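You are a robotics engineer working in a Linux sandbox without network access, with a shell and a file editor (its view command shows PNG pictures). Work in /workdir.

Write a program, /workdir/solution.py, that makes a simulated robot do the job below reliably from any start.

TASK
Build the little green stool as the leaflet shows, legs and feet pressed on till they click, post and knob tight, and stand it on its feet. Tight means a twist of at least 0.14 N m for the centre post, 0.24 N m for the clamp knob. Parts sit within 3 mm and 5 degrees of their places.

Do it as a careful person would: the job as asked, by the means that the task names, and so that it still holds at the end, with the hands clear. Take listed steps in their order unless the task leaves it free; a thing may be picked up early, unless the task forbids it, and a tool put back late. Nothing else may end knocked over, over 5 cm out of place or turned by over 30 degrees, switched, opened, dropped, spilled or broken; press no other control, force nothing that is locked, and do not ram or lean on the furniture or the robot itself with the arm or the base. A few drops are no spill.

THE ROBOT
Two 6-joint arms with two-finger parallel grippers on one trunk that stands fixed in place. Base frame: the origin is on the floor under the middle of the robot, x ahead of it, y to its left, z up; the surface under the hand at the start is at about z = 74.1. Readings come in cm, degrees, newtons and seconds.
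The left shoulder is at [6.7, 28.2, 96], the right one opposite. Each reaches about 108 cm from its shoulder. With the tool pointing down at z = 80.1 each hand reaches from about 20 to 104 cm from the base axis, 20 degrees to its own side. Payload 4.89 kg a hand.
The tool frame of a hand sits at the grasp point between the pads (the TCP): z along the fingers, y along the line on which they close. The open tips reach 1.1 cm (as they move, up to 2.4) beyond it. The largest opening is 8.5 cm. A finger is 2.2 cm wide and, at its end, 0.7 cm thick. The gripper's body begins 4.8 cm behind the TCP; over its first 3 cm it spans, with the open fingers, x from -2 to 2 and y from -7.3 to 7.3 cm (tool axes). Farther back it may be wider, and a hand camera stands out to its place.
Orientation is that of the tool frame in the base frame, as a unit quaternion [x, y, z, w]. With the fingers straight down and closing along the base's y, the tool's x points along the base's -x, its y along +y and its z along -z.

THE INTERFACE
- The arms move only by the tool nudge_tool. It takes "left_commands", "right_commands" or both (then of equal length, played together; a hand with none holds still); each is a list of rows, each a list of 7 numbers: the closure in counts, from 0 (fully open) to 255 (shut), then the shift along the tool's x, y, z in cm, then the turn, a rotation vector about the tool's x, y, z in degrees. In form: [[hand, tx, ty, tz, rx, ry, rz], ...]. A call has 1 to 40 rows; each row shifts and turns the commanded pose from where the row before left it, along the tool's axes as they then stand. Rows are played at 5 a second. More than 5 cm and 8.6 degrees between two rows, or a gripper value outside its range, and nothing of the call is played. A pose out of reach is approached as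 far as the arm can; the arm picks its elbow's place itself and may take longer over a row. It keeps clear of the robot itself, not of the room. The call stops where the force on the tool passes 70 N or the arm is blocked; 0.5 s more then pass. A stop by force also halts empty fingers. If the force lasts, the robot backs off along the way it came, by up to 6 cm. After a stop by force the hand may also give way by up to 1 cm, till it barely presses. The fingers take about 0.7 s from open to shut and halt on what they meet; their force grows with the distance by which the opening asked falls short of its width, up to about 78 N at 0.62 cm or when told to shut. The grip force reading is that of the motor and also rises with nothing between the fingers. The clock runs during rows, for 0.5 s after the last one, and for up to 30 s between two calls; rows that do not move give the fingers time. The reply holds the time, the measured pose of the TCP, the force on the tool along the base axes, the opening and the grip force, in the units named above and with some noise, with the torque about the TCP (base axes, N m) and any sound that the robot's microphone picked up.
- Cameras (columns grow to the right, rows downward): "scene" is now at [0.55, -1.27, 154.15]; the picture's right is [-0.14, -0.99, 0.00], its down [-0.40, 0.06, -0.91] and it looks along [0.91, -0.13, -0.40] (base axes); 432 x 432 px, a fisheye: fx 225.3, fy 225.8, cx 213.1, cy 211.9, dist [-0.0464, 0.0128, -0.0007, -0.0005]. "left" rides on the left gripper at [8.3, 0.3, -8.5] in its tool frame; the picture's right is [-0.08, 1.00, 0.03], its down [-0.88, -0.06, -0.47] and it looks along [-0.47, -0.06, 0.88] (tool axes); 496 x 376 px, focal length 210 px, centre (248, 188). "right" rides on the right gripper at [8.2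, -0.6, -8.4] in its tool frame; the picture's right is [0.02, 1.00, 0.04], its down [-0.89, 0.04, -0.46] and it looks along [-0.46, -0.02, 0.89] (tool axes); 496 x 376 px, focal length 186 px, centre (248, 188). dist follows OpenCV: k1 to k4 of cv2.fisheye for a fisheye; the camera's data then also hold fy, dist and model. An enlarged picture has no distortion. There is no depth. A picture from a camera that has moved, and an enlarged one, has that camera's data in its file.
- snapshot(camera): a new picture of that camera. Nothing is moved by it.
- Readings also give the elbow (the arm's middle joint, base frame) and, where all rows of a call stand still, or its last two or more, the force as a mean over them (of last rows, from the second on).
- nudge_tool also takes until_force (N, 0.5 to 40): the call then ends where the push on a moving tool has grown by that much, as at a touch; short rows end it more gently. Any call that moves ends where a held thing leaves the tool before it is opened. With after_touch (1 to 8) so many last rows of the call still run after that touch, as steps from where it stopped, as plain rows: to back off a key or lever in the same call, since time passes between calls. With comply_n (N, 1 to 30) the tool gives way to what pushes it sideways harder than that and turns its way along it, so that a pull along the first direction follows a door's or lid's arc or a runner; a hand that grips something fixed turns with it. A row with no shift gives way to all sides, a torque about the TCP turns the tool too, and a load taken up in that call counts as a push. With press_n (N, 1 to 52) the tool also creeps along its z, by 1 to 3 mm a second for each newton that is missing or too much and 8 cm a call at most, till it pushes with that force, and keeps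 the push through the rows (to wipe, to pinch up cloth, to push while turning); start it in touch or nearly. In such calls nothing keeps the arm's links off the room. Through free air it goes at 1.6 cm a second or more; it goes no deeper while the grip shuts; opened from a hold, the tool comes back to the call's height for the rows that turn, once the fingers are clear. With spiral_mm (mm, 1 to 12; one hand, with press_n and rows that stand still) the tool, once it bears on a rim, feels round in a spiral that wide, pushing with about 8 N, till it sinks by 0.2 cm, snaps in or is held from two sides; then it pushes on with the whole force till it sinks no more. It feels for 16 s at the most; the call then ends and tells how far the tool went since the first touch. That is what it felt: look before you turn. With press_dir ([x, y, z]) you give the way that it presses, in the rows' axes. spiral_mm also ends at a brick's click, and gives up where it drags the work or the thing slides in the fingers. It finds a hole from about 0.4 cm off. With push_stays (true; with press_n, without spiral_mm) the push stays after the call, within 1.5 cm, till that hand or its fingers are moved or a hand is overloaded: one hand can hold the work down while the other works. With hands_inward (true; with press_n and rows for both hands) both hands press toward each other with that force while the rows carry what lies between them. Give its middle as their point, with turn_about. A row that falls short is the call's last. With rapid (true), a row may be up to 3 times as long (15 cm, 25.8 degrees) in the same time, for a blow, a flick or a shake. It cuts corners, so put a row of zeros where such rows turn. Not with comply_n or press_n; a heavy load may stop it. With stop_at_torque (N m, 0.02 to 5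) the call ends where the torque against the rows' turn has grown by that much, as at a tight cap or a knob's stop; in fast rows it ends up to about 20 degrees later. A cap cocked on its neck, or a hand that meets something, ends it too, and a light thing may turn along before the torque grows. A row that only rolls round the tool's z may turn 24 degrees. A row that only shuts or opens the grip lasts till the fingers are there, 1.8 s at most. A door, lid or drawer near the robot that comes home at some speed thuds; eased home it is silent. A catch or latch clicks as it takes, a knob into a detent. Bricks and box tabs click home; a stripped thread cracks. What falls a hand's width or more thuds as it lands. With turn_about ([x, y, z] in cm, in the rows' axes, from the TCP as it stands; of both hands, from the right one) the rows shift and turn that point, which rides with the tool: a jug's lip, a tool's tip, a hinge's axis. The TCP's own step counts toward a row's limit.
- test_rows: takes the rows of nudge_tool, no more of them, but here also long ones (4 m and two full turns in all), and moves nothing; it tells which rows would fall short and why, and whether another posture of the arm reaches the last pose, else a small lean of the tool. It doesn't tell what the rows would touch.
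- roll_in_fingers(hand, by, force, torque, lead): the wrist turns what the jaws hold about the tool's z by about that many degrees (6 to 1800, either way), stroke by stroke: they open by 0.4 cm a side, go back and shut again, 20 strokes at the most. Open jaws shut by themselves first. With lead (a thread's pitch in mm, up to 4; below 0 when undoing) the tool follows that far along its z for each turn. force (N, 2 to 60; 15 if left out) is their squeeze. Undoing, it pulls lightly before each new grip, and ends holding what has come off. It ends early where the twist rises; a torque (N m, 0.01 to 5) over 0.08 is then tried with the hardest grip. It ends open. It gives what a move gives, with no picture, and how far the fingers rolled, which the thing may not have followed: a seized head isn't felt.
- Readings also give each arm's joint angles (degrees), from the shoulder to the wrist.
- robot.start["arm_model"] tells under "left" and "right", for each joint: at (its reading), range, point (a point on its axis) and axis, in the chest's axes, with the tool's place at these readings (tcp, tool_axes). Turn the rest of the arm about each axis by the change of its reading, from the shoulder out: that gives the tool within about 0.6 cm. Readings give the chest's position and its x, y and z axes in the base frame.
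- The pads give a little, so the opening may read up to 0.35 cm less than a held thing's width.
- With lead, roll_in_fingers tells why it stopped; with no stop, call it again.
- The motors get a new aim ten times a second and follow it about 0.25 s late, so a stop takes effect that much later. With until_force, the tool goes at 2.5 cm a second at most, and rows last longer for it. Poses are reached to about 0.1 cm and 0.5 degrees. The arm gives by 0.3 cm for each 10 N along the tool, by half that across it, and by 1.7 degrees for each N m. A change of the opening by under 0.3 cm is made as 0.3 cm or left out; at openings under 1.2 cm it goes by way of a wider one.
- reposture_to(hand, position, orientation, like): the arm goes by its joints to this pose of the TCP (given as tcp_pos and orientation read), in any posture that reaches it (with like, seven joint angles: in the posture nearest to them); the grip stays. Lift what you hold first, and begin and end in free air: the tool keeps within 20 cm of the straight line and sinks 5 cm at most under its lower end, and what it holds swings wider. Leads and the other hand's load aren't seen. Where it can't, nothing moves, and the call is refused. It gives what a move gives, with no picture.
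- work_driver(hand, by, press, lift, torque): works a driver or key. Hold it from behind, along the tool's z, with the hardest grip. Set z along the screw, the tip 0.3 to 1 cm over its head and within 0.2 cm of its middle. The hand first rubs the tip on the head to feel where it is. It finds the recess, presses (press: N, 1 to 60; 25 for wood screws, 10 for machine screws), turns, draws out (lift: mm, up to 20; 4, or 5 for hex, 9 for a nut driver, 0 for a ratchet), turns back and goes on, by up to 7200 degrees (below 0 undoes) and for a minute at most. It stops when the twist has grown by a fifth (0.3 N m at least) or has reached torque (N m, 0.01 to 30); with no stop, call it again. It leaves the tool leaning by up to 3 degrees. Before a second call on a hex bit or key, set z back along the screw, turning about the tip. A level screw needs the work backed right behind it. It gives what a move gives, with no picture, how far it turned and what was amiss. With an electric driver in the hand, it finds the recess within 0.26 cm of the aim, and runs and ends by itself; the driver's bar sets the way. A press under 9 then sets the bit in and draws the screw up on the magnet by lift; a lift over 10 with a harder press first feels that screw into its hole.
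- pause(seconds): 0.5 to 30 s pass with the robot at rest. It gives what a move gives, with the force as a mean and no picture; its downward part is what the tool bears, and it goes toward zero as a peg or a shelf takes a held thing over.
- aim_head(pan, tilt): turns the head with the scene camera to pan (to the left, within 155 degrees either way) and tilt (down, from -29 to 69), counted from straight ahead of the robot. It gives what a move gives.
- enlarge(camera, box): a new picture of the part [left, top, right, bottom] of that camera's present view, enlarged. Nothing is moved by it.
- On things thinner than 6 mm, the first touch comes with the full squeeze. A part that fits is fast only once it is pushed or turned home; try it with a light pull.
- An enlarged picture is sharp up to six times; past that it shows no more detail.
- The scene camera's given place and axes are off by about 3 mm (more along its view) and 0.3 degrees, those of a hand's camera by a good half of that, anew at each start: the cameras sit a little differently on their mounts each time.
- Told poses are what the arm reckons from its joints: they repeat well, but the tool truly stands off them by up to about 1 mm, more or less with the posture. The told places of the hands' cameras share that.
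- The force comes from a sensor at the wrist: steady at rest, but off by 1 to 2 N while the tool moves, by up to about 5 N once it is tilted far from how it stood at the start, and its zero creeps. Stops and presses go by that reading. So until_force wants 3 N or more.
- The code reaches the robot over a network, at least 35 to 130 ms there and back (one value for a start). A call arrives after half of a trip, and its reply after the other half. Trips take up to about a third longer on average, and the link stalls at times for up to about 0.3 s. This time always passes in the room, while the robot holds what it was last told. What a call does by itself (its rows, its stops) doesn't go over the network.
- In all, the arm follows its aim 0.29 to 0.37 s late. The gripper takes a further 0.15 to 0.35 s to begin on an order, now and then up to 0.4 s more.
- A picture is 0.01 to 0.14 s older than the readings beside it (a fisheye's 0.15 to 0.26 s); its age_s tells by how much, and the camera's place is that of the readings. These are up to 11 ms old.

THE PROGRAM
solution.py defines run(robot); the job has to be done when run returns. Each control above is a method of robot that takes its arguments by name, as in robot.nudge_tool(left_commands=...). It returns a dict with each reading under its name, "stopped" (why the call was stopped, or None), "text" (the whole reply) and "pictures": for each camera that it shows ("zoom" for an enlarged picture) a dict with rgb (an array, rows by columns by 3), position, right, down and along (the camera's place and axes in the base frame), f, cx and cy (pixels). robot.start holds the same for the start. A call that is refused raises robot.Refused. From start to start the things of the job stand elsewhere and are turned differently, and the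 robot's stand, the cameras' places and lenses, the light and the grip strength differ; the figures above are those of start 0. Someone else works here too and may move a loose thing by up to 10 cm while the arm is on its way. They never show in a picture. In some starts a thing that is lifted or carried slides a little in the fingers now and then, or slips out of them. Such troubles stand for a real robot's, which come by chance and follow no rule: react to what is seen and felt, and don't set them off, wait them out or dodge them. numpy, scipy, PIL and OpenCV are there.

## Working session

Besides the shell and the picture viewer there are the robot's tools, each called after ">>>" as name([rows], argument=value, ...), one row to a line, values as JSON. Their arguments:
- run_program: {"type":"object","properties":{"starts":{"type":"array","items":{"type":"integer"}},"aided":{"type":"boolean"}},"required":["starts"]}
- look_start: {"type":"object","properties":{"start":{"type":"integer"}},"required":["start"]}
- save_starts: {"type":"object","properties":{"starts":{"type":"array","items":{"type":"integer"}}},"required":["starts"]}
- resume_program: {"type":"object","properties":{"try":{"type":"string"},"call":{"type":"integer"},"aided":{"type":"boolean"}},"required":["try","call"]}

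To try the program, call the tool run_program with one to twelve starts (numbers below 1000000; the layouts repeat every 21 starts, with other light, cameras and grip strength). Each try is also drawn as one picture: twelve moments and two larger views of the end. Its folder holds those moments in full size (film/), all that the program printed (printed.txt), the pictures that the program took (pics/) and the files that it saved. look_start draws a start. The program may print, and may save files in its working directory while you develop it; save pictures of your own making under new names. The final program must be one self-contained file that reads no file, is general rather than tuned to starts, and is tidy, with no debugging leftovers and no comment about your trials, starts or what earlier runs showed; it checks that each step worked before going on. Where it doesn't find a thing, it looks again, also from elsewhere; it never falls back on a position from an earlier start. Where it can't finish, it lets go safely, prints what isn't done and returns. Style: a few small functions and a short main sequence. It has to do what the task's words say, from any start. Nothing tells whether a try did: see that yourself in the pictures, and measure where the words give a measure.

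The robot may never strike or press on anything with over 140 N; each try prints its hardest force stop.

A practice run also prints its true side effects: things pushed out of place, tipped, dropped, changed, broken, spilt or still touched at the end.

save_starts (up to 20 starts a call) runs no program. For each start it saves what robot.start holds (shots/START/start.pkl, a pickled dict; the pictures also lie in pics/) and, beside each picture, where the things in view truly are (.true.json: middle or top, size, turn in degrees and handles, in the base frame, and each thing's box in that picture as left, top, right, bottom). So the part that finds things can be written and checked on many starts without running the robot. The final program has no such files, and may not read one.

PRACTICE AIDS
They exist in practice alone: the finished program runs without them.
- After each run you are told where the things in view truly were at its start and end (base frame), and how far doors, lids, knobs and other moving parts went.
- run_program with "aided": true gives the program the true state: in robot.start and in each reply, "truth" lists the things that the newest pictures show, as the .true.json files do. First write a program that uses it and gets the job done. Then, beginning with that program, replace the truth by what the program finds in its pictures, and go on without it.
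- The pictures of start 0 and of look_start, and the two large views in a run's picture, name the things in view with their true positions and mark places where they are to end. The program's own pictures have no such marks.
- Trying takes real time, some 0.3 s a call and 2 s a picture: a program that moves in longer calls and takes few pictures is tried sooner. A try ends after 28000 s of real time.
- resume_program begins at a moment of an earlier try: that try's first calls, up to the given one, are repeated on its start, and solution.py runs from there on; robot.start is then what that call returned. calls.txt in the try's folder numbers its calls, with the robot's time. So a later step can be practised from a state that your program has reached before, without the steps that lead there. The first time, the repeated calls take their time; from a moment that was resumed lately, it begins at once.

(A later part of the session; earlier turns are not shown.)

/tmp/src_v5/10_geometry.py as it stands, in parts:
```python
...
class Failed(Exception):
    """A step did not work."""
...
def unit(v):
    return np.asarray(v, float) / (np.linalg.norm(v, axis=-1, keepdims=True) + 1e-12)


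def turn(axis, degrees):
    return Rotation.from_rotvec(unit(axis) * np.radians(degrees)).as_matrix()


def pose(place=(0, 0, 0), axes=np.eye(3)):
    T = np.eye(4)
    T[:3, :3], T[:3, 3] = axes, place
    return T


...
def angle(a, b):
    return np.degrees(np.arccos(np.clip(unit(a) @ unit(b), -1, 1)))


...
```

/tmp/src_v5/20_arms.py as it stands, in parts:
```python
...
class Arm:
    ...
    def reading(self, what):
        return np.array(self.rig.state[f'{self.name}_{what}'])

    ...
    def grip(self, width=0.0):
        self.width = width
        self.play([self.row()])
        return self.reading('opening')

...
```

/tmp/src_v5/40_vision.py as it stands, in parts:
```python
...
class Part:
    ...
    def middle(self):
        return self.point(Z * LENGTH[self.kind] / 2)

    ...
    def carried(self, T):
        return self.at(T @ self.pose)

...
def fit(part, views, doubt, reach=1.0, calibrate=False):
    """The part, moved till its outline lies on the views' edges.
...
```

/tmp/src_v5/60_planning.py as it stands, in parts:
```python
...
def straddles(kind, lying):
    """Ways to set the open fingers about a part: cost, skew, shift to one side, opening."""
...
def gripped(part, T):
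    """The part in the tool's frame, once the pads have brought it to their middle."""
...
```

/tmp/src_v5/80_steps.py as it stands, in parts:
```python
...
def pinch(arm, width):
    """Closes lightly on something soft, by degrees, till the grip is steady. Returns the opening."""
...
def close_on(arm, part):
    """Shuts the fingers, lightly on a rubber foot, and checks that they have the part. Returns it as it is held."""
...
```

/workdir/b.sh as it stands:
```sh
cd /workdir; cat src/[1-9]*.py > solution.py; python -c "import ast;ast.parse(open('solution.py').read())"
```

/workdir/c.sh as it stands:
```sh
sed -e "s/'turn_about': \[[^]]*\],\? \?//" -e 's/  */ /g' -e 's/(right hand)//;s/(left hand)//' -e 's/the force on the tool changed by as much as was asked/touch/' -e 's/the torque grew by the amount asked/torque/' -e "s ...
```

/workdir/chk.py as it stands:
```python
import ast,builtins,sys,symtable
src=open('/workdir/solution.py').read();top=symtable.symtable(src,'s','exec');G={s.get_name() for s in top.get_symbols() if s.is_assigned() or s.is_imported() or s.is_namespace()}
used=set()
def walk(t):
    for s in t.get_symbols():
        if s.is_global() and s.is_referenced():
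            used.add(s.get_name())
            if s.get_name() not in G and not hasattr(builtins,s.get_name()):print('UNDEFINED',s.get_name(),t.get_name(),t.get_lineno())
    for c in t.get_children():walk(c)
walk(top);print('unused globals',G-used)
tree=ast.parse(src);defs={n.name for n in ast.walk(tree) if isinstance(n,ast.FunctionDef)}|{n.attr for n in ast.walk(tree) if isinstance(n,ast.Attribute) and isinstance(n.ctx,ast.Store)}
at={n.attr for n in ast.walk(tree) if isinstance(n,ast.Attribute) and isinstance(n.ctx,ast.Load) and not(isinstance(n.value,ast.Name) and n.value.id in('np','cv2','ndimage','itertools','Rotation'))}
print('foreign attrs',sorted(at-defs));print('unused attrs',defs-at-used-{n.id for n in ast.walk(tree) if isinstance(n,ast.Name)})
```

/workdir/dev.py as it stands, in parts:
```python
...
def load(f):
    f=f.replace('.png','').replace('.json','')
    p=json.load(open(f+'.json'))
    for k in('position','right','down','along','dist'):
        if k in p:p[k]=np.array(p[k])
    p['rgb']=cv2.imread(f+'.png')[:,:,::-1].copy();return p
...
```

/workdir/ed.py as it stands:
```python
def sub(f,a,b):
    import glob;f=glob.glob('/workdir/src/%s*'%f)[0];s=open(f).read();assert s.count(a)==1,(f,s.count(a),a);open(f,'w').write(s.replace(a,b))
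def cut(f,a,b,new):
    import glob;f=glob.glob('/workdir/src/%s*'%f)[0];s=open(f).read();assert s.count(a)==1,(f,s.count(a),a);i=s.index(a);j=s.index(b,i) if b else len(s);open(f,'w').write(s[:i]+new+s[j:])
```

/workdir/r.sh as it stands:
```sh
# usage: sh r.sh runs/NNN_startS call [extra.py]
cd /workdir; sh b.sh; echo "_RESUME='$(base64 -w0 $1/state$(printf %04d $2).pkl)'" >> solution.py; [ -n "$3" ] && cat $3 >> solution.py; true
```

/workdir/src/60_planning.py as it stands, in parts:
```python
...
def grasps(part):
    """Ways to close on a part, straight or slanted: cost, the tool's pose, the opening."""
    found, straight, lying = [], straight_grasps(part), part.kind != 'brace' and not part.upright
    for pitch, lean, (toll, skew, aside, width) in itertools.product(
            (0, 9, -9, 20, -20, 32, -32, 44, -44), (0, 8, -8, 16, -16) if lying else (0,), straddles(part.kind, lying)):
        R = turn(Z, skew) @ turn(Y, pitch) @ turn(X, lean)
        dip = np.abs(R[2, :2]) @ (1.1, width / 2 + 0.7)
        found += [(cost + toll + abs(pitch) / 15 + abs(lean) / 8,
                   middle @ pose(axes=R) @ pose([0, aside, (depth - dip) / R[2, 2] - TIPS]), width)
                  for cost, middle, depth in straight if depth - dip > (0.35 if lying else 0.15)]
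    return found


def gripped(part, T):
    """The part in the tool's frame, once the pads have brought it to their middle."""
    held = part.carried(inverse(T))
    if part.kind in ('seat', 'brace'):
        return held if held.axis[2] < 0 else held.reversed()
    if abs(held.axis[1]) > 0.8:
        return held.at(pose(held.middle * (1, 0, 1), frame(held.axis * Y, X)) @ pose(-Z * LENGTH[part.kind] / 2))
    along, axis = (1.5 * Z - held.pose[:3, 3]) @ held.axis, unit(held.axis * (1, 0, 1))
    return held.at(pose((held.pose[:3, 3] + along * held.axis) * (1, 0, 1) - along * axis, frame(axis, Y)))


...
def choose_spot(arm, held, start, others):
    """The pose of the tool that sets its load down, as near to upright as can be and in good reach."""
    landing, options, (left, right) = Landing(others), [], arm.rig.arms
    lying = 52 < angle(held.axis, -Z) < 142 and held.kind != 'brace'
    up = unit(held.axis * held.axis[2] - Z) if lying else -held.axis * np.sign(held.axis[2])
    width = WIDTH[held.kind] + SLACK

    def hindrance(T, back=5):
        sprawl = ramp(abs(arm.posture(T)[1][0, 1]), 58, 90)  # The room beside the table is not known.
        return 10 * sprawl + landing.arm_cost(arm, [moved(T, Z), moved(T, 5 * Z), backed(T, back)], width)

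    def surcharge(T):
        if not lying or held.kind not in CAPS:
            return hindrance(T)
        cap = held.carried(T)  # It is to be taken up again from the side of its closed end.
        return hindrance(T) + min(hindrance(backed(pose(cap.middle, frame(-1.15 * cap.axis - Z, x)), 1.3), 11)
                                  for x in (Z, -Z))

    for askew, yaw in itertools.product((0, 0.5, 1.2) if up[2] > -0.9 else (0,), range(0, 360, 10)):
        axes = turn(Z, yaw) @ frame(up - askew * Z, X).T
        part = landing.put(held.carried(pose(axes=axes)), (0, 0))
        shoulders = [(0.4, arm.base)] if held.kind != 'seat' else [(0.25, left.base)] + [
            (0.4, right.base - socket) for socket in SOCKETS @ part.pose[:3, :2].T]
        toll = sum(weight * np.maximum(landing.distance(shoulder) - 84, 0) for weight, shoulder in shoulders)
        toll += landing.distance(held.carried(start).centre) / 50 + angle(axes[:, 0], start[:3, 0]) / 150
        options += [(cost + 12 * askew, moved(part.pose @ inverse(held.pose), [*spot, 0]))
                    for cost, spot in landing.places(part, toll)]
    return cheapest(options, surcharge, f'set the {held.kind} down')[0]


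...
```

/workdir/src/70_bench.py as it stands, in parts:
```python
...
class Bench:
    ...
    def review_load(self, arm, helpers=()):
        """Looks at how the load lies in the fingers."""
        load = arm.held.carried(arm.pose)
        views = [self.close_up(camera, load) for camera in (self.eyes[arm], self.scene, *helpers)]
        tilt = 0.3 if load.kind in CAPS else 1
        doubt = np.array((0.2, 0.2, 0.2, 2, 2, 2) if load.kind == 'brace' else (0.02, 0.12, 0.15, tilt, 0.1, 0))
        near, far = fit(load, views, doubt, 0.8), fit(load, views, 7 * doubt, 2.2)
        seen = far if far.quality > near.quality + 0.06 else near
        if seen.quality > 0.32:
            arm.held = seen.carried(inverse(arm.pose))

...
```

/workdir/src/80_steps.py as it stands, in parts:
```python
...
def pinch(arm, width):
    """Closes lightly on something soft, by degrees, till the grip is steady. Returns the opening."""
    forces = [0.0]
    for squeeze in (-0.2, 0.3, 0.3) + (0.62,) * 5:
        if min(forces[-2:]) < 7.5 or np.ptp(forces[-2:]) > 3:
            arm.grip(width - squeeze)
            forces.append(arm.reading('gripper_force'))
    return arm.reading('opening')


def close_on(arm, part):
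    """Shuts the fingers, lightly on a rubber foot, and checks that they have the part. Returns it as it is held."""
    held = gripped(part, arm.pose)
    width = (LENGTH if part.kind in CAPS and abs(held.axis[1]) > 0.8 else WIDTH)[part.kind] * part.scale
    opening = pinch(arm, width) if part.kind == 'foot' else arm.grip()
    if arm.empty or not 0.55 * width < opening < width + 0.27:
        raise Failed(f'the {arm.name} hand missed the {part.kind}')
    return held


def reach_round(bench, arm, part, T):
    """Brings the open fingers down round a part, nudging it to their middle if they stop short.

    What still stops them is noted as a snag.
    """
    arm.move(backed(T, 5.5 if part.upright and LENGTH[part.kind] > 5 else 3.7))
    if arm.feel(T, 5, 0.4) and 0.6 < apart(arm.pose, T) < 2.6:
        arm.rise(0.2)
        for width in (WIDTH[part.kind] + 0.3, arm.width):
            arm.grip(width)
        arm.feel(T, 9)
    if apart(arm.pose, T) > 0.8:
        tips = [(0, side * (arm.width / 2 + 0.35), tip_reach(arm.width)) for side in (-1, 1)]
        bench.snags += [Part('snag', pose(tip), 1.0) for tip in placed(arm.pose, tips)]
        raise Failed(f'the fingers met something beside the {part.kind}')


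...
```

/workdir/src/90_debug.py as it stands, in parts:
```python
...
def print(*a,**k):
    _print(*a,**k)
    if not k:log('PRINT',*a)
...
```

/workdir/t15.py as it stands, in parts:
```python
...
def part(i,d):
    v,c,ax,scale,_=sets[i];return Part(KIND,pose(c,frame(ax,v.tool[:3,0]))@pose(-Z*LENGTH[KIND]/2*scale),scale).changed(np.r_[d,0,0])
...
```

>>> resume_program(try="042_start61", call=60, aided=true)

```text
start 61: the program ran to its end; ended at 163 s after 21 calls; force stops 0; side effects: ks post is still touched; picture: runs/044_start61/film.png
truly, at the start (base frame, cm): stool seat middle [87.8, -5.2, 75.9], turned -109.0 degrees; cross brace middle [87.0, -34.5, 75.8], turned -20.0 degrees; centre post middle [75.4, 23.0, 76.1], turned -52.0 degrees; stool leg middle [85.9, 30.3, 82.2], turned 153.0 degrees; stool leg middle [84.0, 35.8, 76.4], turned -177.0 degrees; stool leg middle [105.8, 25.3, 75.6], turned -106.0 degrees; stool leg middle [102.7, 32.6, 81.4], turned -146.0 degrees; clamp knob middle [89.1, 14.6, 75.7], turned 178.0 degrees; rubber foot middle [73.3, -24.8, 75.9], turned 84.0 degrees; rubber foot middle [67.1, -41.1, 75.9], turned 74.0 degrees; rubber foot middle [72.0, -30.0, 75.9], turned 117.0 degrees; rubber foot middle [70.2, -34.9, 75.9], turned 66.0 degrees; stool brace insert middle [80.5, -36.2, 74.7], turned -104.0 degrees; stool leg insert middle [85.5, 25.3, 75.6], turned -89.0 degrees
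truly, at the end (base frame, cm): stool seat middle [78.1, -4.0, 75.9], turned -90.0 degrees; cross brace middle [87.0, -34.5, 75.8], turned -20.0 degrees; centre post middle [75.4, 23.0, 78.1], turned -138.0 degrees; stool leg middle [85.9, 30.3, 82.2], turned 153.0 degrees; stool leg middle [84.0, 35.5, 76.3], turned -88.0 degrees; stool leg middle [105.8, 25.3, 75.6], turned -106.0 degrees; stool leg middle [102.7, 32.6, 81.4], turned -146.0 degrees; clamp knob middle [89.1, 14.6, 75.7], turned 178.0 degrees; rubber foot middle [73.3, -24.8, 75.9], turned 84.0 degrees; rubber foot middle [67.1, -41.1, 75.9], turned 74.0 degrees; rubber foot middle [72.0, -30.0, 75.9], turned 117.0 degrees; rubber foot middle [70.2, -34.9, 75.9], turned 66.0 degrees; stool leg insert middle [85.5, 25.3, 75.6], turned -89.0 degrees
begin [('e post', [75.4, 23.0, 76.1]), ('ol leg', [84.0, 35.8, 76.4]), ('insert', [85.5, 25.3, 75.6])]
[]
paused [('e post', [75.4, 23.0, 76.1]), ('ol leg', [84.0, 35.8, 76.4]), ('insert', [85.5, 25.3, 75.6])]
3.2 3.24 0.0 [-0.2, -0.1, 0.0] []
w [('e post', [75.4, 23.0, 76.1]), ('ol leg', [84.0, 35.8, 76.4]), ('insert', [85.5, 25.3, 75.6])]
2.9 2.93 0.0 [0.3, 0.1, -0.3] []
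w [('e post', [75.4, 23.0, 76.1]), ('ol leg', [84.0, 35.8, 76.4]), ('insert', [85.5, 25.3, 75.6])]
2.6 2.64 0.6 [0.0, -0.5, -0.3] []
w [('e post', [75.4, 23.0, 76.1]), ('ol leg', [84.0, 35.5, 76.3]), ('insert', [85.5, 25.3, 75.6])]
2.3 2.64 17.6 [0.3, -0.3, -0.2] []
w [('e post', [75.4, 23.0, 76.1]), ('ol leg', [84.0, 35.5, 76.3]), ('insert', [85.5, 25.3, 75.6])]
0 2.64 51.1 [0.2, 0.1, -0.4] []
w [('e post', [75.4, 23.0, 76.1]), ('ol leg', [84.0, 35.5, 76.3]), ('insert', [85.5, 25.3, 75.6])]
lifted [('e post', [75.4, 23.0, 78.1]), ('ol leg', [84.0, 35.5, 76.3]), ('insert', [85.5, 25.3, 75.6])]
```

```bash
cd /workdir && cat > solution.py <<'E'
import numpy as np
def show(robot, tag):
    r = robot.snapshot(camera='scene')
    th=r['truth'];th=th['things'] if isinstance(th,dict) else th
    print(tag,[(t['name'][-6:],t['centre']) for t in th if ('ol leg' in t['name'] and 'insert' not in t['name']) and t['centre'][0]<95 and t['centre'][2]<80])
def run(robot):
    for w in (2.95, 2.6, 0):
        r = robot.nudge_tool(left_commands=[[255*(1-w/8.5),0,0,0,0,0,0]]); 
        print(w, r['left_opening'], r['left_gripper_force'], r['left_contact_force'], [l for l in r['text'].splitlines() if 'heard' in l])
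    r = robot.nudge_tool(left_commands=[[255,0,0,-1.0,0,0,0]]*4)
    r = robot.pause(seconds=3)
    show(robot, 'lifted')
E
```

```text
(no output)
```

>>> resume_program(try="042_start61", call=60, aided=true)

```text
start 61: the program ran to its end; ended at 125 s after 6 calls; force stops 0; side effects: ks post is still touched; picture: runs/045_start61/film.png
truly, at the start (base frame, cm): stool seat middle [87.8, -5.2, 75.9], turned -109.0 degrees; cross brace middle [87.0, -34.5, 75.8], turned -20.0 degrees; centre post middle [75.4, 23.0, 76.1], turned -52.0 degrees; stool leg middle [85.9, 30.3, 82.2], turned 153.0 degrees; stool leg middle [84.0, 35.8, 76.4], turned -177.0 degrees; stool leg middle [105.8, 25.3, 75.6], turned -106.0 degrees; stool leg middle [102.7, 32.6, 81.4], turned -146.0 degrees; clamp knob middle [89.1, 14.6, 75.7], turned 178.0 degrees; rubber foot middle [73.3, -24.8, 75.9], turned 84.0 degrees; rubber foot middle [67.1, -41.1, 75.9], turned 74.0 degrees; rubber foot middle [72.0, -30.0, 75.9], turned 117.0 degrees; rubber foot middle [70.2, -34.9, 75.9], turned 66.0 degrees; stool brace insert middle [80.5, -36.2, 74.7], turned -104.0 degrees; stool leg insert middle [85.5, 25.3, 75.6], turned -89.0 degrees
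truly, at the end (base frame, cm): stool seat middle [78.1, -4.0, 75.9], turned -90.0 degrees; cross brace middle [87.0, -34.5, 75.8], turned -20.0 degrees; centre post middle [75.4, 23.0, 80.1], turned -137.0 degrees; stool leg middle [85.9, 30.3, 82.2], turned 153.0 degrees; stool leg middle [84.0, 35.5, 76.3], turned -88.0 degrees; stool leg middle [105.8, 25.3, 75.6], turned -106.0 degrees; stool leg middle [102.7, 32.6, 81.4], turned -146.0 degrees; clamp knob middle [89.1, 14.6, 75.7], turned 178.0 degrees; rubber foot middle [73.3, -24.8, 75.9], turned 84.0 degrees; rubber foot middle [67.1, -41.1, 75.9], turned 74.0 degrees; rubber foot middle [72.0, -30.0, 75.9], turned 117.0 degrees; rubber foot middle [70.2, -34.9, 75.9], turned 66.0 degrees; stool leg insert middle [85.5, 25.3, 75.6], turned -89.0 degrees
2.95 2.93 0.1 [0.5, -0.1, -0.4] []
2.6 2.64 0.4 [0.2, -0.2, -0.5] []
0 2.64 47.5 [0.5, -0.1, 0.2] []
lifted [('ol leg', [84.0, 35.5, 76.3])]
```

```bash
cd /workdir && cat ed.py && python - <<'E'
from ed import *
sub('60','''def gripped(part, T):
    """The part in the tool's frame, once the pads have brought it to their middle."""''','''def gripped(part, T, askew=0.0):
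    """The part in the tool's frame, once the pads have brought it to their middle and left it at most so askew."""''')
sub('60','''    along, axis = (1.5 * Z - held.pose[:3, 3]) @ held.axis, unit(held.axis * (1, 0, 1))
''','''    along = (1.5 * Z - held.pose[:3, 3]) @ held.axis
    axis = unit(np.clip(held.axis, (-1, -askew, -1), (1, askew, 1)))
''')
sub('60','''    for pitch, lean, (toll, skew, aside, width) in itertools.product(
            (0, 9, -9, 20, -20, 32, -32, 44, -44), (0, 8, -8, 16, -16) if lying else (0,), straddles(part.kind, lying)):
''','''    pitches = (0, 9, -9, 20, -20, 32, -32, 44, -44) + (55, -55) * (lying and part.kind in RODS)
    leans = (0, 8, -8, 16, -16) if lying else (0,)
    for pitch, lean, (toll, skew, aside, width) in itertools.product(pitches, leans, straddles(part.kind, lying)):
''')
sub('60','''    lying = 52 < angle(held.axis, -Z) < 142 and held.kind != 'brace'
''','''    lying = (52 < angle(held.axis, -Z) < 142 + 7 * (held.kind in RODS) or abs(held.axis[1]) > 0.1) and held.kind != 'brace'
''')
cut('80','def close_on','def reach_round','''def close_on(arm, part):
    """Shuts the fingers without a jolt, and checks that they have the part. Returns it as it is held.

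    A rubber foot is only pinched. A post or leg that lay askew between the pads may stay so.
    """
    skew = abs(part.axis @ arm.pose[:3, 1])
    width = (LENGTH if part.kind in CAPS and skew > 0.8 else WIDTH)[part.kind] * part.scale
    if part.kind == 'foot':
        pinch(arm, width)
    else:
        for opening in (width + 0.3, width, 0):
            arm.grip(opening)
    excess = arm.reading('opening') - width
    if arm.empty or not -0.45 * width < excess < 0.27 + 4 * skew * (part.kind in RODS):
        raise Failed(f'the {arm.name} hand missed the {part.kind}')
    return gripped(part, arm.pose, max(excess - 0.1, 0) / 2.8)


''')
sub('80','''till the grip is steady. Returns the opening."""''','''till the grip is steady."""''')
sub('80','''            forces.append(arm.reading('gripper_force'))
    return arm.reading('opening')
''','''            forces.append(arm.reading('gripper_force'))
''')
cut('70','''        tilt = 0.3 if load.kind in CAPS else 1''','''        if seen.quality > 0.32:''','''        tilt, skew = (1, 0.1 + 10 * abs(arm.held.axis[1])) if load.kind in RODS else (0.3, 0.1)
        doubt = np.array((0.2, 0.2, 0.2, 2, 2, 2) if load.kind == 'brace' else (0.02, 0.12, 0.15, tilt, skew, 0))
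        seen = fit(load, views, doubt, 0.8)
        for droop in (0, 20, -20, 40, -40, 60, -60):
            if not droop or (load.kind in RODS and seen.quality < 0.42):
                other = fit(arm.held.carried(arm.pose @ pose(axes=turn(Y, droop))), views, 7 * doubt, 2.2)
                seen = other if other.quality > seen.quality + 0.06 + abs(droop) / 500 else seen
''')
E
sh b.sh; python chk.py; cat src/40_vision.py | sed -n '95,224p'; ls runs/042_start69/*.pkl runs/042_start62/*.pkl runs/042_start61/state*.pkl | xargs -n1 basename | tr '\n' ' '
```

```text
def sub(f,a,b):
    import glob;f=glob.glob('/workdir/src/%s*'%f)[0];s=open(f).read();assert s.count(a)==1,(f,s.count(a),a);open(f,'w').write(s.replace(a,b))
def cut(f,a,b,new):
    import glob;f=glob.glob('/workdir/src/%s*'%f)[0];s=open(f).read();assert s.count(a)==1,(f,s.count(a),a);i=s.index(a);j=s.index(b,i) if b else len(s);open(f,'w').write(s[:i]+new+s[j:])
unused globals {'run'}
foreign attrs ['Refused', 'SPOTS', 'STEP', 'T', 'add', 'any', 'append', 'argmax', 'as_matrix', 'as_rotvec', 'astype', 'b64decode', 'choice', 'contextmanager', 'copy', 'count', 'default_rng', 'dump', 'equations', 'extend', 'fromkeys', 'get', 'inv', 'items', 'join', 'max', 'mean', 'min', 'norm', 'normal', 'pinv', 'pop', 'reshape', 'round', 'setdefault', 'shape', 'solve', 'split', 'splitlines', 'start', 'startswith', 'sum', 'suppress', 'time', 'tolist', 'uniform', 'update', 'upper', 'values']
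unused attrs {'run'}
        shown = (self.sample(self.cover(bodies), near)[:, 0] < 0.1) & (self.sample(clear, near).min(1) > 0.9)
        return points[shown], normals[shown]

    def edges(self, part, reach):
        """Seeks the outline within reach: its points and normals, the edges found, and their weights."""
        clear = self.clear * (1 - self.cover(part.trim()))
        points, normals = self.outline(part.bodies(), clear)
        if not len(points):
            return points, normals, normals, np.zeros(0)
        pixels, each = self.project(points), np.arange(len(points))
        span = int(np.clip(reach * self.focal / np.linalg.norm(points.mean(0) - self.told[:3, 3]), 3, 60))
        steps = np.arange(-span - 3, span + 4)
        line = pixels[:, None] + normals[:, None] * steps[:, None]
        rgb, clear = self.sample(self.rgb, line), self.sample(clear, line) > 0.99
        colour = np.log(rgb + 8)
        jump = (colour[:, :-6] + colour[:, 1:-5] - colour[:, 5:-1] - colour[:, 6:]) / 2
        tint = unit(jump) if self.lenient else np.broadcast_to(TINT[part.kind], jump.shape)
        drop = (jump * tint).sum(2) * clear[:, :-6] * clear[:, 6:]
        lengths = np.linalg.norm(rgb[:, 2:] - rgb[:, :-2], axis=2)[:, 2:-2]
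        best = (lengths ** 0.3 * np.clip(drop, 0, 1.5) * np.exp(-0.5 * (steps[3:-3] / span) ** 2)).argmax(1)
        near = rgb[each[:, None], best[:, None] + np.arange(7)]
        level = (near * tint[each, best, None] / (near[:, -1:] + 8)).sum(2)
        falls = np.maximum(-np.diff(level, axis=1), 1e-6) ** 2
        offset = steps[best + 3] + falls @ np.arange(-2.5, 3) / falls.sum(1)
        return points, normals, pixels + normals * offset[:, None], np.clip(4 * drop[each, best] - 0.8, 0, 1)


class Part:
    """A thing and where it is. The seat also lists the kinds and places of what is fitted to it."""

    def __init__(self, kind, T, scale, fitted=()):
        self.kind, self.pose, self.scale, self.fitted, self.quality = kind, T, scale, fitted, 0.0

    @property
    def axis(self):
        return self.pose[:3, 2]

    @property
    def upright(self):
        return abs(self.axis[2]) > 0.75

    @property
    def middle(self):
        return self.point(Z * LENGTH[self.kind] / 2)

    @property
    def centre(self):
        """The middle of the thing together with what is fitted to it."""
        return self.point(Z * max([LENGTH[self.kind]] + [at[2] + LENGTH[kind] for kind, at in self.fitted]) / 2)

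    @property
    def due(self):
        """The kind that is to be fitted next."""
        return next(filter(self.vacant, STEPS), None)

    def point(self, local):
        return placed(self.pose, self.scale * np.asarray(local))

    def place(self, at):
        return pose(self.point(at), self.pose[:3, :3])

    def vacant(self, kind):
        return [at for at in STEPS[kind] if (kind, at) not in self.fitted]

    def fittings(self):
        return [Part(kind, self.place(at), self.scale) for kind, at in self.fitted]

    def bodies(self):
        """The bodies that show in its colour."""
        legs = [part for part in self.fittings() if part.kind == 'leg']
        top = [self.point(SEAT_TOP)] if legs and self.axis[2] < 0.5 else []
        return [part.point(body) for part in [self] + legs for body in SHAPE[part.kind]] + top

    def trim(self):
        """The bodies of other colours that are fitted to it."""
        return [body for part in self.fittings() if part.kind != 'leg' for body in part.solids()]

    def solids(self):
        return [part.point(body) for part in [self] + self.fittings() for body in SOLID[part.kind]]

    def at(self, T):
        return Part(self.kind, T, self.scale, self.fitted)

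    def carried(self, T):
        return self.at(T @ self.pose)

    def reversed(self):
        return self.at(self.pose @ pose(Z * LENGTH[self.kind] * self.scale, turn(X, 180)))

    def changed(self, change):
        about = Z * LENGTH[self.kind] / 2 * self.scale
        return Part(self.kind, nudged(self.pose, change, about), self.scale + change[6], self.fitted)


def fit(part, views, doubt, reach=1.0, calibrate=False):
    """The part, moved till its outline lies on the views' edges.

    doubt tells how far off its shifts and turns may be, in its own axes. With calibrate,
    the part's size and the cameras' errors are found too.
    """
    cameras = list({view.camera: None for view in views}) if calibrate else []
    doubt = np.concatenate([doubt, [0.03 * calibrate]] + [camera.doubt for camera in cameras])
    state = np.concatenate([np.zeros(7)] + [camera.error / camera.doubt for camera in cameras])
    free = np.eye(len(state))[doubt > 0]

    def misses(state):
        change = state * doubt
        guess, errors = part.changed(change), dict(zip(cameras, change[7:].reshape(-1, 6)))
        return np.concatenate([
            ((view.project(guess.point(local), errors.get(view.camera)) - found) * normals).sum(1) / blur
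            for view, local, normals, found, blur in matches])

    for span in np.geomspace(reach, 0.2, 6):
        guess, matches, weights = part.changed(state * doubt), [], []
        for view in views:
            points, normals, found, weight = view.edges(guess, span)
            blur = 0.6 + 0.04 * view.focal / np.linalg.norm(guess.middle - view.told[:3, 3])
            matches.append((view, placed(inverse(guess.pose), points) / guess.scale, normals, found, blur))
            weights.extend(weight)
        for _ in range(2):
            miss = misses(state)
            trust = 0.3 * np.array(weights) / (1 + (miss * 0.15 / span) ** 2) ** 2
            J = np.stack([misses(state + 1e-3 * step) - miss for step in free]) / 1e-3
            state = state - np.linalg.solve(J * trust @ J.T + np.eye(len(J)), J * trust @ miss + free @ state) @ free
        for camera, error in zip(cameras, (state * doubt)[7:].reshape(-1, 6)):
            camera.error = error
    result = part.changed(state * doubt)
    result.quality = np.sum(weights * np.exp(-(misses(state) / 1.5) ** 2)) / max(len(weights), 30)
    return result

state0004.pkl state0038.pkl state0114.pkl state0139.pkl state0165.pkl state0189.pkl state0193.pkl state0215.pkl state0223.pkl state0245.pkl state0249.pkl state0271.pkl state0275.pkl state0297.pkl state0301.pkl state0323.pkl state0327.pkl state0350.pkl state0354.pkl state0376.pkl state0380.pkl state0402.pkl state0406.pkl state0409.pkl lost0101.pkl state0004.pkl state0038.pkl state0078.pkl state0101.pkl state0140.pkl state0169.pkl state0181.pkl state0189.pkl state0214.pkl state0250.pkl state0288.pkl state0379.pkl state0401.pkl state0430.pkl state0493.pkl state0527.pkl state0562.pkl state0596.pkl state0629.pkl state0645.pkl state0664.pkl state0665.pkl state0004.pkl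 state0038.pkl state0048.pkl state0056.pkl state0114.pkl state0145.pkl state0181.pkl state0217.pkl state0226.pkl state0234.pkl state0270.pkl state0279.pkl state0287.pkl state0296.pkl state0304.pkl state0313.pkl state0321.pkl state0330.pkl state0338.pkl state0347.pkl state0355.pkl state0364.pkl state0372.pkl state0381.pkl state0389.pkl state0398.pkl state0406.pkl state0442.pkl state0464.pkl state0493.pkl state0542.pkl state0576.pkl state0611.pkl state0659.pkl state0693.pkl state0709.pkl state0728.pkl state0729.pkl 
```

```bash
cd /workdir && cat x_one.py; echo; cat > x_two.py <<'E'

_rem=remaining;_N=[]
def remaining(b):
    r=_rem(b)
    if not _N:_N.append(len(r))
    return r if len(r)>_N[0]-2 else []
E
sh r.sh runs/042_start69 217 x_two.py
```

```text
_rem2=remaining;_N0=[]
def remaining(b):
    r=_rem2(b);_N0.append(len(r))
    return r if len(r)>_N0[0]-_STEPS else []
_STEPS=1
```

>>> resume_program(try="042_start69", call=217, aided=true)

```text
start 69: the program crashed; ended at 396 s after 4 calls; force stops 0; side effects: the hand isn't clear of ks leg0; picture: runs/046_start69/film.png
truly, at the start (base frame, cm): stool seat middle [83.6, -10.6, 76.5], turned -177.0 degrees; cross brace middle [94.7, -35.4, 76.6], turned -141.0 degrees; centre post middle [76.6, 22.0, 76.7], turned -128.0 degrees; stool leg middle [73.4, 29.9, 77.0], turned -85.0 degrees; stool leg middle [77.9, 3.2, 76.2], turned 85.0 degrees; stool leg middle [105.4, 16.9, 76.2], turned -54.0 degrees; stool leg middle [104.9, 11.0, 76.2], turned -45.0 degrees; clamp knob middle [75.4, -46.7, 76.4], turned 3.0 degrees; rubber foot middle [74.7, -31.2, 76.6], turned 132.0 degrees; rubber foot middle [71.6, 15.2, 76.5], turned 128.0 degrees; rubber foot middle [67.8, -29.3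, 75.7], turned 73.0 degrees; rubber foot middle [70.7, -38.4, 76.2], turned 4.0 degrees
truly, at the end (base frame, cm): stool seat middle [77.3, -11.7, 76.5], turned 179.0 degrees; cross brace middle [94.7, -35.4, 76.6], turned -141.0 degrees; centre post middle [77.3, -11.7, 81.1], turned 115.0 degrees; stool leg middle [85.9, -5.8, 82.4], turned 166.0 degrees; stool leg middle [85.7, -17.8, 82.4], turned 129.0 degrees; stool leg middle [105.4, 16.9, 76.2], turned -54.0 degrees; stool leg middle [104.9, 11.0, 76.2], turned -45.0 degrees; clamp knob middle [75.4, -46.7, 76.4], turned 3.0 degrees; rubber foot middle [74.7, -31.2, 76.6], turned 132.0 degrees; rubber foot middle [71.6, 15.2, 76.5], turned 128.0 degrees; rubber foot middle [67.8, -29.3, 75.7], turned 73.0 degrees; rubber foot middle [70.7, -38.4, 76.2], turned 4.0 degrees; stool leg insert middle [84.7, 20.2, 76.2], turned -96.0 degrees; stool leaflet middle [115.9, -10.3, 87.9], turned -90.0 degrees; stool brace insert middle [85.5, -38.4, 75.4], turned -91.0 degrees
Traceback (most recent call last):
  File "solution.py", line 1747, in run
    if not remaining(bench) or mishaps > 8:
           ~~~~~~~~~^^^^^^^
  File "solution.py", line 1873, in remaining
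    r=_rem(b)
  File "solution.py", line 1859, in remaining
    return _rem(b)
  File "solution.py", line 1859, in remaining
    return _rem(b)
  File "solution.py", line 1859, in remaining
    return _rem(b)
  File "solution.py", line 1858, in remaining
    if not b.loads:_pk.dump(dict(seat=_pp(b.seat),fixed=list(map(_pp,b.fixed)),loose=list(map(_pp,b.loose)),tight=b.tight,table=b.table,centre=b.centre,calibrated=b.calibrated,err=[c.error for c in(b.scene,*b.eyes.values())],w=[a.width for a in b.arms]),open('state%04d.pkl'%b.rig.n,'wb'))
           ^^^^^^^
RecursionError: maximum recursion depth exceeded
```

```bash
cd /workdir && cat runs/046_start69/log.txt | sh c.sh 150 | grep -v ' [LR][2-4] ' | head -70
```

```text
 #1 t395 {pan: 0, tilt: 42}
```

```bash
cd /workdir && sed 's/_STEPS=1/_STEPS=2/' x_one.py > x_two.py; sh r.sh runs/042_start69 217 x_two.py
```

```text
(no output)
```

>>> resume_program(try="042_start69", call=217, aided=true)

```text
start 69: the program ran to its end; ended at 573 s after 105 calls; force stops 0; side effects: none; picture: runs/047_start69/film.png
truly, at the start (base frame, cm): stool seat middle [83.6, -10.6, 76.5], turned -177.0 degrees; cross brace middle [94.7, -35.4, 76.6], turned -141.0 degrees; centre post middle [76.6, 22.0, 76.7], turned -128.0 degrees; stool leg middle [73.4, 29.9, 77.0], turned -85.0 degrees; stool leg middle [77.9, 3.2, 76.2], turned 85.0 degrees; stool leg middle [105.4, 16.9, 76.2], turned -54.0 degrees; stool leg middle [104.9, 11.0, 76.2], turned -45.0 degrees; clamp knob middle [75.4, -46.7, 76.4], turned 3.0 degrees; rubber foot middle [74.7, -31.2, 76.6], turned 132.0 degrees; rubber foot middle [71.6, 15.2, 76.5], turned 128.0 degrees; rubber foot middle [67.8, -29.3, 75.7], turned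 73.0 degrees; rubber foot middle [70.7, -38.4, 76.2], turned 4.0 degrees
truly, at the end (base frame, cm): stool seat middle [77.1, -11.7, 76.5], turned 179.0 degrees; cross brace middle [94.7, -35.4, 76.6], turned -141.0 degrees; centre post middle [77.1, -11.7, 81.1], turned 115.0 degrees; stool leg middle [85.6, -5.8, 82.4], turned 166.0 degrees; stool leg middle [85.5, -17.8, 82.4], turned 129.0 degrees; stool leg middle [68.5, -17.6, 82.4], turned 133.0 degrees; stool leg middle [68.7, -5.6, 82.4], turned -34.0 degrees; clamp knob middle [75.4, -46.7, 76.4], turned 3.0 degrees; rubber foot middle [74.7, -31.2, 76.6], turned 132.0 degrees; rubber foot middle [71.6, 15.2, 76.5], turned 128.0 degrees; rubber foot middle [67.8, -29.3, 75.7], turned 73.0 degrees; rubber foot middle [70.7, -38.4, 76.2], turned 4.0 degrees
The stool is built and stands on its feet.
```

```bash
cd /workdir && cat runs/047_start69/log.txt | sh c.sh 150 | grep -v ' [LR][2-4] ' | head -70
```

```text
 #1 t395 {pan: 0, tilt: 42}
== mount leg real 3
GRASP right seat [ 77.25 -11.96 83.07] [-0. -0. -1.] w5.8 held [0. 0. 8.47]
== pick real 4
GRASP left leg [100.66 14.34 77.4 ] [ 0.56 0.4 -0.73] w4.8 held [ 1.79 -0. -0.14]
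 #5 t401 R18 [47.95, -32.9, 120.08] F[-0.1, -0.5, 0.1] Mz0.01 op4.12/0 q7=-6
 #6 t404 L14 [89.37, 13.67, 93.94] F[0.5, -0.5, -0.7] Mz0.11 op6.48/0 q7=46
 #8 t407 L9 [96.47, 11.29, 82.9] F[0.9, -0.9, -0.4] Mz0.16 op6.48/0 q7=46
SEEN leg [105.2 16.78 76.17] ax[ 0.81 0.58 -0. ] q0.92 ERR[-0.2 -0.12 -0.03] tilt90/90 q2 0.90 
GRASP left leg [100.6 14.08 77.91] [ 0.36 -0.06 -0.93] w6.4 held [ 2.37 -0. 1.15]
 #10 t411 L15 [97.89, 14.49, 84.91] F[-0.2, -0.7, 0.2] Mz0.04 op6.48/0 q7=21
 #12 t415 {until_force: 5} L10 [100.58, 14.05, 78.08] F[-0.7, -0.5, 2.6] Mz0.04 op6.52/0 q7=21
 #13 t418 L1 [100.59, 14.04, 77.97] F[-0.1, -0.7, -0.2] Mz0.02 op4.0/26 q7=21
 #14 t419 L1 [100.59, 14.05, 77.96] F[0.0, -0.7, -0.4] Mz0.02 op3.92/28 q7=21
 #15 t420 L1 [100.59, 14.04, 77.96] F[-0.1, -0.9, 0.0] Mz0.04 op3.92/28 q7=21
 #16 t422 L5 [100.61, 14.07, 81.87] F[-0.3, -0.8, -0.9] Mz0.05 op3.92/28 q7=21
LOAD leg [105.73 16.51 80.21] ax[0.87 0.49 0.01] q0.96 ERR[-0.17 -0.09 0.01] tilt90/90 held [ 1.96 -0.69 1.24] [-0.91 0.32 0.27]
== hand_over real 33
 #19 t427 L19 [90.04, 12.76, 95.47] F[-0.4, -0.2, -1.3] Mz-0.06 op3.72/30 q7=-113
 #20 t430 R15 [90.15, -4.09, 105.87] F[1.8, -2.7, -0.1] Mz0.18 op4.84/0 q7=1
LOAD leg [89.64 6.85 97.41] ax[-0.07 -0.8 0.59] q0.85 ERR[-0.06 0.05 -0.09] tilt54/54 held [ 1.77 -0.45 1.4 ] [-0.93 0.25 0.28]
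 #25 t435 {until_force: 8} R12 [89.33, 2.86, 100.4] F[1.8, -3.2, 0.4] Mz0.21 op4.84/0 q7=13
 #26 t436 R1 [89.32, 2.87, 100.32] F[2.0, -3.1, 0.5] Mz0.23 op3.32/0 q7=13
 #27 t438 R1 [89.32, 2.87, 100.32] F[2.0, -3.0, 0.2] Mz0.23 op3.04/0 q7=13
 #28 t439 R1 [89.32, 2.86, 100.34] F[1.8, -3.2, 0.7] Mz0.23 op2.36/31 q7=13
 #29 t441 L1 [89.99, 12.73, 95.39] F[-1.0, -0.2, -0.4] Mz0.02 op5.56/0 q7=-113
LOAD leg [89.52 6.79 97.37] ax[-0.06 -0.81 0.59] q0.88 ERR[-0.18 -0.01 -0.03] tilt54/54 held [ 0.28 0.07 12.18] [-0.02 -0.01 -1. ]
== line_up real 61
 #33 t447 L17 [47.94, 32.91, 120.03] F[0.0, -1.0, 0.0] Mz0.02 op5.56/0 q7=-6
 #34 t452 R24 [68.75, -18.19, 91.81] F[-0.3, 0.0, -0.7] Mz0.01 op2.36/31 q7=114
LOAD leg [ 68.68 -18.01 87. ] ax[-0. 0. 1.] q0.98 ERR[-0.02 0.19 0.1 ] tilt0/0 held [ 0.3 0.06 12.17] [-0.02 -0.01 -1. ]
SEAT seat [ 77.36 -11.65 76.44] ax[0. 0. 1.] q0.72 ERR[ 0.06 0.05 -0.06] tilt0/0 yaw0.6
HOME [ 68.78 -17.8 87.22]
 #41 t459 {until_force: 5} R17 [68.82, -17.82, 87.26] F[-0.1, -0.4, -1.7] Mz0.01 op2.36/31 q7=115 heard: snap stopped in row 17 : touch
 #43 t462 R1 [68.83, -17.82, 87.28] F[-0.4, 0.2, -0.4] Mz0.0 op4.12/0 q7=115
== mount leg real 90
GRASP right seat [ 77.36 -11.65 83.06] [-0. -0. -1.] w5.8 held [-0. -0. 8.47]
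== pick real 90
GRASP left leg [101.13 7.46 77.42] [ 0.53 0.04 -0.85] w7.8 held [2.11 0. 0.16]
 #45 t468 R15 [48.04, -32.94, 120.07] F[-0.2, -0.6, -0.5] Mz0.0 op4.12/0 q7=-6
 #46 t472 L15 [93.3, 12.91, 93.15] F[-0.2, -1.1, -0.3] Mz0.09 op7.84/0 q7=14
 #48 t474 L8 [97.16, 7.22, 83.78] F[-0.2, -1.0, -0.1] Mz0.07 op7.84/0 q7=16
SEEN leg [104.7 10.99 76.13] ax[0.69 0.72 0. ] q0.84 ERR[-0.2 -0.01 -0.07] tilt90/90 q2 0.80 
GRASP left leg [102.59 9.85 77.26] [ 0.7 0.05 -0.72] w7.8 held [-4.19 0. -2.47]
 #50 t480 L22 [97.34, 9.38, 82.66] F[0.4, -1.0, -0.5] Mz0.11 op7.84/0 q7=-166
 #52 t484 {until_force: 5} L10 [102.58, 9.73, 77.21] F[0.0, -1.2, -0.3] Mz0.12 op7.84/0 q7=-167
 #53 t486 L1 [102.6, 10.09, 77.6] F[-3.3, 5.1, 4.3] Mz0.49 op4.0/18 q7=-167
 #54 t488 L1 [102.61, 10.08, 77.6] F[-1.9, 4.1, 4.6] Mz0.42 op3.96/30 q7=-167
 #55 t489 L1 [102.62, 10.08, 77.6] F[-1.9, 4.1, 4.9] Mz0.42 op3.96/30 q7=-167
 #56 t490 L5 [102.6, 9.84, 81.25] F[0.5, -1.3, -1.0] Mz0.12 op3.64/25 q7=-167
LOAD leg [104.27 10.16 79.75] ax[ 0.94 0.33 -0.03] q0.99 ERR[ 0.07 -0.04 0.05] tilt92/92 held [-4.74 1.73 -2.79] [ 0.67 -0.26 0.69]
== set_down real 123
 #59 t499 L39 [87.42, 37.98, 80.17] F[0.5, -1.4, -0.3] Mz0.13 op3.6/30 q7=151
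 #60 t503 {until_force: 4} L17 [87.45, 38.0, 77.88] F[-0.5, -1.5, 0.9] Mz0.13 op3.48/27 q7=151 stopped in row 15 : touch
 #61 t504 L1 [87.45, 38.0, 77.87] F[-0.1, -1.6, -0.6] Mz0.15 op5.28/0 q7=151
== pick real 143
GRASP left leg [86.26 38.15 77.42] [ 0. -0. -1.] w4.8 held [ 4.38 -0. 1.01]
 #63 t510 L17 [86.47, 44.14, 91.4] F[-0.3, -0.8, -0.7] Mz0.01 op6.56/0 q7=-13
 #65 t512 L5 [86.22, 38.13, 84.94] F[0.2, 0.2, 0.1] Mz0.01 op6.56/0 q7=-8
SEEN leg [89.01 38.16 76.34] ax[ 1. -0.05 -0.01] q0.98 ERR[-0.19 -0.04 0.14] tilt90/90 q2 0.99 
GRASP left leg [86.09 38.31 77.37] [-0.01 0. -1. ] w4.8 held [ 4.38 -0. 1.01]
 #69 t518 {until_force: 5} L10 [86.16, 38.24, 77.37] F[-0.1, -0.4, 0.0] Mz0.02 op4.76/0 q7=-10
 #70 t520 L1 [86.16, 38.24, 77.36] F[-0.3, -0.4, 0.0] Mz0.02 op3.36/0 q7=-10
 #71 t521 L1 [86.16, 38.24, 77.36] F[-0.4, -0.5, -0.3] Mz0.02 op3.08/0 q7=-10
 #72 t522 L1 [86.16, 38.24, 77.37] F[-0.8, -0.2, 0.1] Mz0.01 op3.0/31 q7=-10
 #73 t524 L5 [86.11, 38.24, 81.35] F[-0.1, -0.6, -1.3] Mz0.0 op3.0/31 q7=-10
LOAD leg [88.95 38.1 80.26] ax[ 1. -0.05 0. ] q0.87 ERR[-0.25 0. 0.16] tilt90/90 held [ 4.46 -0. 1.07] [-1. 0. -0.]
== hand_over real 162
 #76 t529 L17 [88.12, 12.14, 96.3] F[-0.9, -0.1, -1.1] Mz-0.02 op3.0/31 q7=-90
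 #77 t532 R15 [88.21, -0.45, 107.35] F[1.0, -1.9, 0.0] Mz0.08 op4.84/0 q7=10
```

```bash
cd /workdir && sh r.sh runs/042_start61 249 x_one.py
```

```text
(no output)
```

>>> resume_program(try="042_start61", call=249, aided=true)

```text
start 61: the program ran to its end; ended at 981 s after 225 calls; force stops 0; side effects: ks leg1 on the floor; picture: runs/048_start61/film.png
truly, at the start (base frame, cm): stool seat middle [87.8, -5.2, 75.9], turned -109.0 degrees; cross brace middle [87.0, -34.5, 75.8], turned -20.0 degrees; centre post middle [75.4, 23.0, 76.1], turned -52.0 degrees; stool leg middle [85.9, 30.3, 82.2], turned 153.0 degrees; stool leg middle [84.0, 35.8, 76.4], turned -177.0 degrees; stool leg middle [105.8, 25.3, 75.6], turned -106.0 degrees; stool leg middle [102.7, 32.6, 81.4], turned -146.0 degrees; clamp knob middle [89.1, 14.6, 75.7], turned 178.0 degrees; rubber foot middle [73.3, -24.8, 75.9], turned 84.0 degrees; rubber foot middle [67.1, -41.1, 75.9], turned 74.0 degrees; rubber foot middle [72.0, -30.0, 75.9], turned 117.0 degrees; rubber foot middle [70.2, -34.9, 75.9], turned 66.0 degrees; stool brace insert middle [80.5, -36.2, 74.7], turned -104.0 degrees; stool leg insert middle [85.5, 25.3, 75.6], turned -89.0 degrees
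truly, at the end (base frame, cm): stool seat middle [76.9, -0.8, 75.9], turned -124.0 degrees; cross brace middle [87.0, -34.5, 75.8], turned -20.0 degrees; centre post middle [76.9, -0.8, 80.6], turned 110.0 degrees; stool leg middle [76.7, 9.8, 81.9], turned -150.0 degrees; stool leg middle [7.1, 106.0, 1.6], turned -127.0 degrees; stool leg middle [108.2, 33.2, 75.6], turned -1.0 degrees; stool leg middle [86.8, 2.9, 81.9], turned -120.0 degrees; clamp knob middle [89.1, 14.6, 75.7], turned 178.0 degrees; rubber foot middle [73.3, -24.8, 75.9], turned 84.0 degrees; rubber foot middle [67.1, -41.1, 75.9], turned 74.0 degrees; rubber foot middle [72.0, -30.0, 75.9], turned 117.0 degrees; rubber foot middle [70.2, -34.9, 75.9], turned 66.0 degrees
Mishap: there is no way to take a leg.
Mishap: the right hand missed the leg.
Mishap: there is no way to take a leg.
Mishap: the right hand missed the leg.
Mishap: there is no way to take a leg.
Mishap: there is no way to take a leg.
Mishap: the right hand missed the leg.
Mishap: the right hand missed the leg.
Mishap: the right hand missed the leg.
Not done: fit a leg, fit a leg, fit a brace, fit a knob, tighten the knob, fit a foot, fit a foot, fit a foot, fit a foot, stand the stool on its feet.
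```

```bash
cd /workdir && cat runs/048_start61/log.txt | sh c.sh 150 | grep -v '^ #' | head -30; sh r.sh runs/042_start62 288 x_one.py
```

```text
== mount leg real 394
GRASP right seat [79.74 -6.31 82.58] [-0. -0. -1.] w5.8 held [0. 0. 8.65]
== pick real 394
PRINT Mishap: there is no way to take a leg.
== free_hands real 394
SURVEY table 74.01 scale 1.037 
 seat [79.75 -6.3 75.83] ax[0. 0. 1.] q0.71 ERR[ 0.05 -0.1 -0.07] tilt0/0 yaw-0.2 
 brace [ 87.24 -34.57 75.82] ax[ 0. -0.05 1. ] q0.50 ERR[ 0.24 -0.07 0.02] tilt3/2 yaw-0.3 
 leg [107.73 32.92 76.28] ax[-0.01 -1. -0.01] q0.69 ERR[-0.47 -0.28 0.68] tilt91/90 
 knob [89.15 14.54 75.95] ax[ 0.11 -0.03 0.99] q0.67 ERR[ 0.05 -0.06 0.25] tilt6/0 
 foot [ 70.37 -34.86 75.82] ax[ 0.02 -0.02 1. ] q0.55 ERR[ 0.17 0.04 -0.08] tilt2/0 
 foot [ 72.23 -30.03 75.86] ax[ 0.01 -0.01 1. ] q0.55 ERR[ 0.23 -0.03 -0.04] tilt1/0 
 foot [ 67.32 -41.05 75.8 ] ax[ 0.07 -0.03 1. ] q0.54 ERR[ 0.22 0.05 -0.1 ] tilt4/0 
 foot [ 73.51 -24.83 75.9 ] ax[ 0. -0.02 1. ] q0.51 ERR[ 0.21 -0.03 0. ] tilt1/0
STRAY leg [87.34 -6.71 75.88] ax[-0.03 -1. 0.01] q0.37 ERR[ 0.94 -8.71 -6.02] tilt89/0
== mount leg real 442
== pick real 442
GRASP right leg [88.57 -5.41 77.01] [ 0. 0.14 -0.99] w4.8 held [-5.9 0. 2.1]
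PRINT Mishap: the right hand missed the leg.
== free_hands real 463
SURVEY table 74.01 scale 1.037 
 seat [78.64 -6.51 75.83] ax[0. 0. 1.] q0.69 ERR[ 0.04 -0.11 -0.07] tilt0/0 yaw-0.8 
 brace [ 87.29 -34.54 75.76] ax[-0. -0.05 1. ] q0.56 ERR[ 0.29 -0.04 -0.04] tilt3/2 yaw-0.3 
 leg [107.54 32.94 76.37] ax[-0.01 -1. -0.01] q0.65 ERR[-0.66 -0.26 0.77] tilt91/90 
 knob [89.59 14.52 75.62] ax[ 0.05 -0.01 1. ] q0.38 
 foot [ 72.21 -30.02 75.86] ax[0.02 0.01 1. ] q0.50 ERR[ 0.21 -0.02 -0.04] tilt2/0 
 foot [ 73.5 -24.79 75.92] ax[ 0.02 -0.01 1. ] q0.46 ERR[0.2 0.01 0.02] tilt1/0 
 foot [ 70.39 -34.84 75.78] ax[0.03 0.02 1. ] q0.48 ERR[ 0.19 0.06 -0.12] tilt2/0 
 foot [ 67.33 -41.06 75.78] ax[ 0.05 -0.06 1. ] q0.48 ERR[ 0.23 0.04 -0.12] tilt4/0
STRAY None
```

>>> resume_program(try="042_start62", call=288, aided=true)

```text
start 62: the program ran to its end; ended at 658 s after 80 calls; force stops 0; side effects: none; picture: runs/049_start62/film.png
truly, at the start (base frame, cm): stool seat middle [84.0, 0.8, 75.6], turned 13.0 degrees; cross brace middle [92.2, -37.6, 75.4], turned -98.0 degrees; centre post middle [65.1, 30.3, 75.9], turned 57.0 degrees; stool leg middle [66.4, 24.6, 81.7], turned -148.0 degrees; stool leg middle [63.5, 36.3, 75.3], turned -156.0 degrees; stool leg middle [92.6, 35.2, 75.3], turned -92.0 degrees; stool leg middle [92.2, 22.2, 75.3], turned -123.0 degrees; clamp knob middle [67.0, -26.4, 75.5], turned -11.0 degrees; rubber foot middle [62.1, 16.4, 75.6], turned -161.0 degrees; rubber foot middle [66.9, -42.1, 75.6], turned 173.0 degrees; rubber foot middle [73.4, -45.8, 75.6], turned -26.0 degrees; rubber foot middle [71.2, -37.8, 75.6], turned 102.0 degrees; stool leg insert middle [73.2, 25.7, 75.3], turned -74.0 degrees
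truly, at the end (base frame, cm): stool seat middle [72.3, -3.6, 75.6], turned -83.0 degrees; cross brace middle [92.2, -37.6, 75.4], turned -98.0 degrees; centre post middle [72.3, -3.6, 80.2], turned -69.0 degrees; stool leg middle [77.2, 5.5, 81.5], turned -54.0 degrees; stool leg middle [65.3, 4.1, 81.5], turned 176.0 degrees; stool leg middle [79.2, -11.4, 81.5], turned -8.0 degrees; stool leg middle [67.4, -12.8, 81.5], turned -1.0 degrees; clamp knob middle [67.0, -26.4, 75.5], turned -11.0 degrees; rubber foot middle [62.1, 16.4, 75.6], turned -161.0 degrees; rubber foot middle [66.9, -42.1, 75.6], turned 173.0 degrees; rubber foot middle [73.4, -45.8, 75.6], turned -26.0 degrees; rubber foot middle [71.2, -37.8, 75.6], turned 102.0 degrees
Mishap: there is no way to hand the leg over.
The stool is built and stands on its feet.
```

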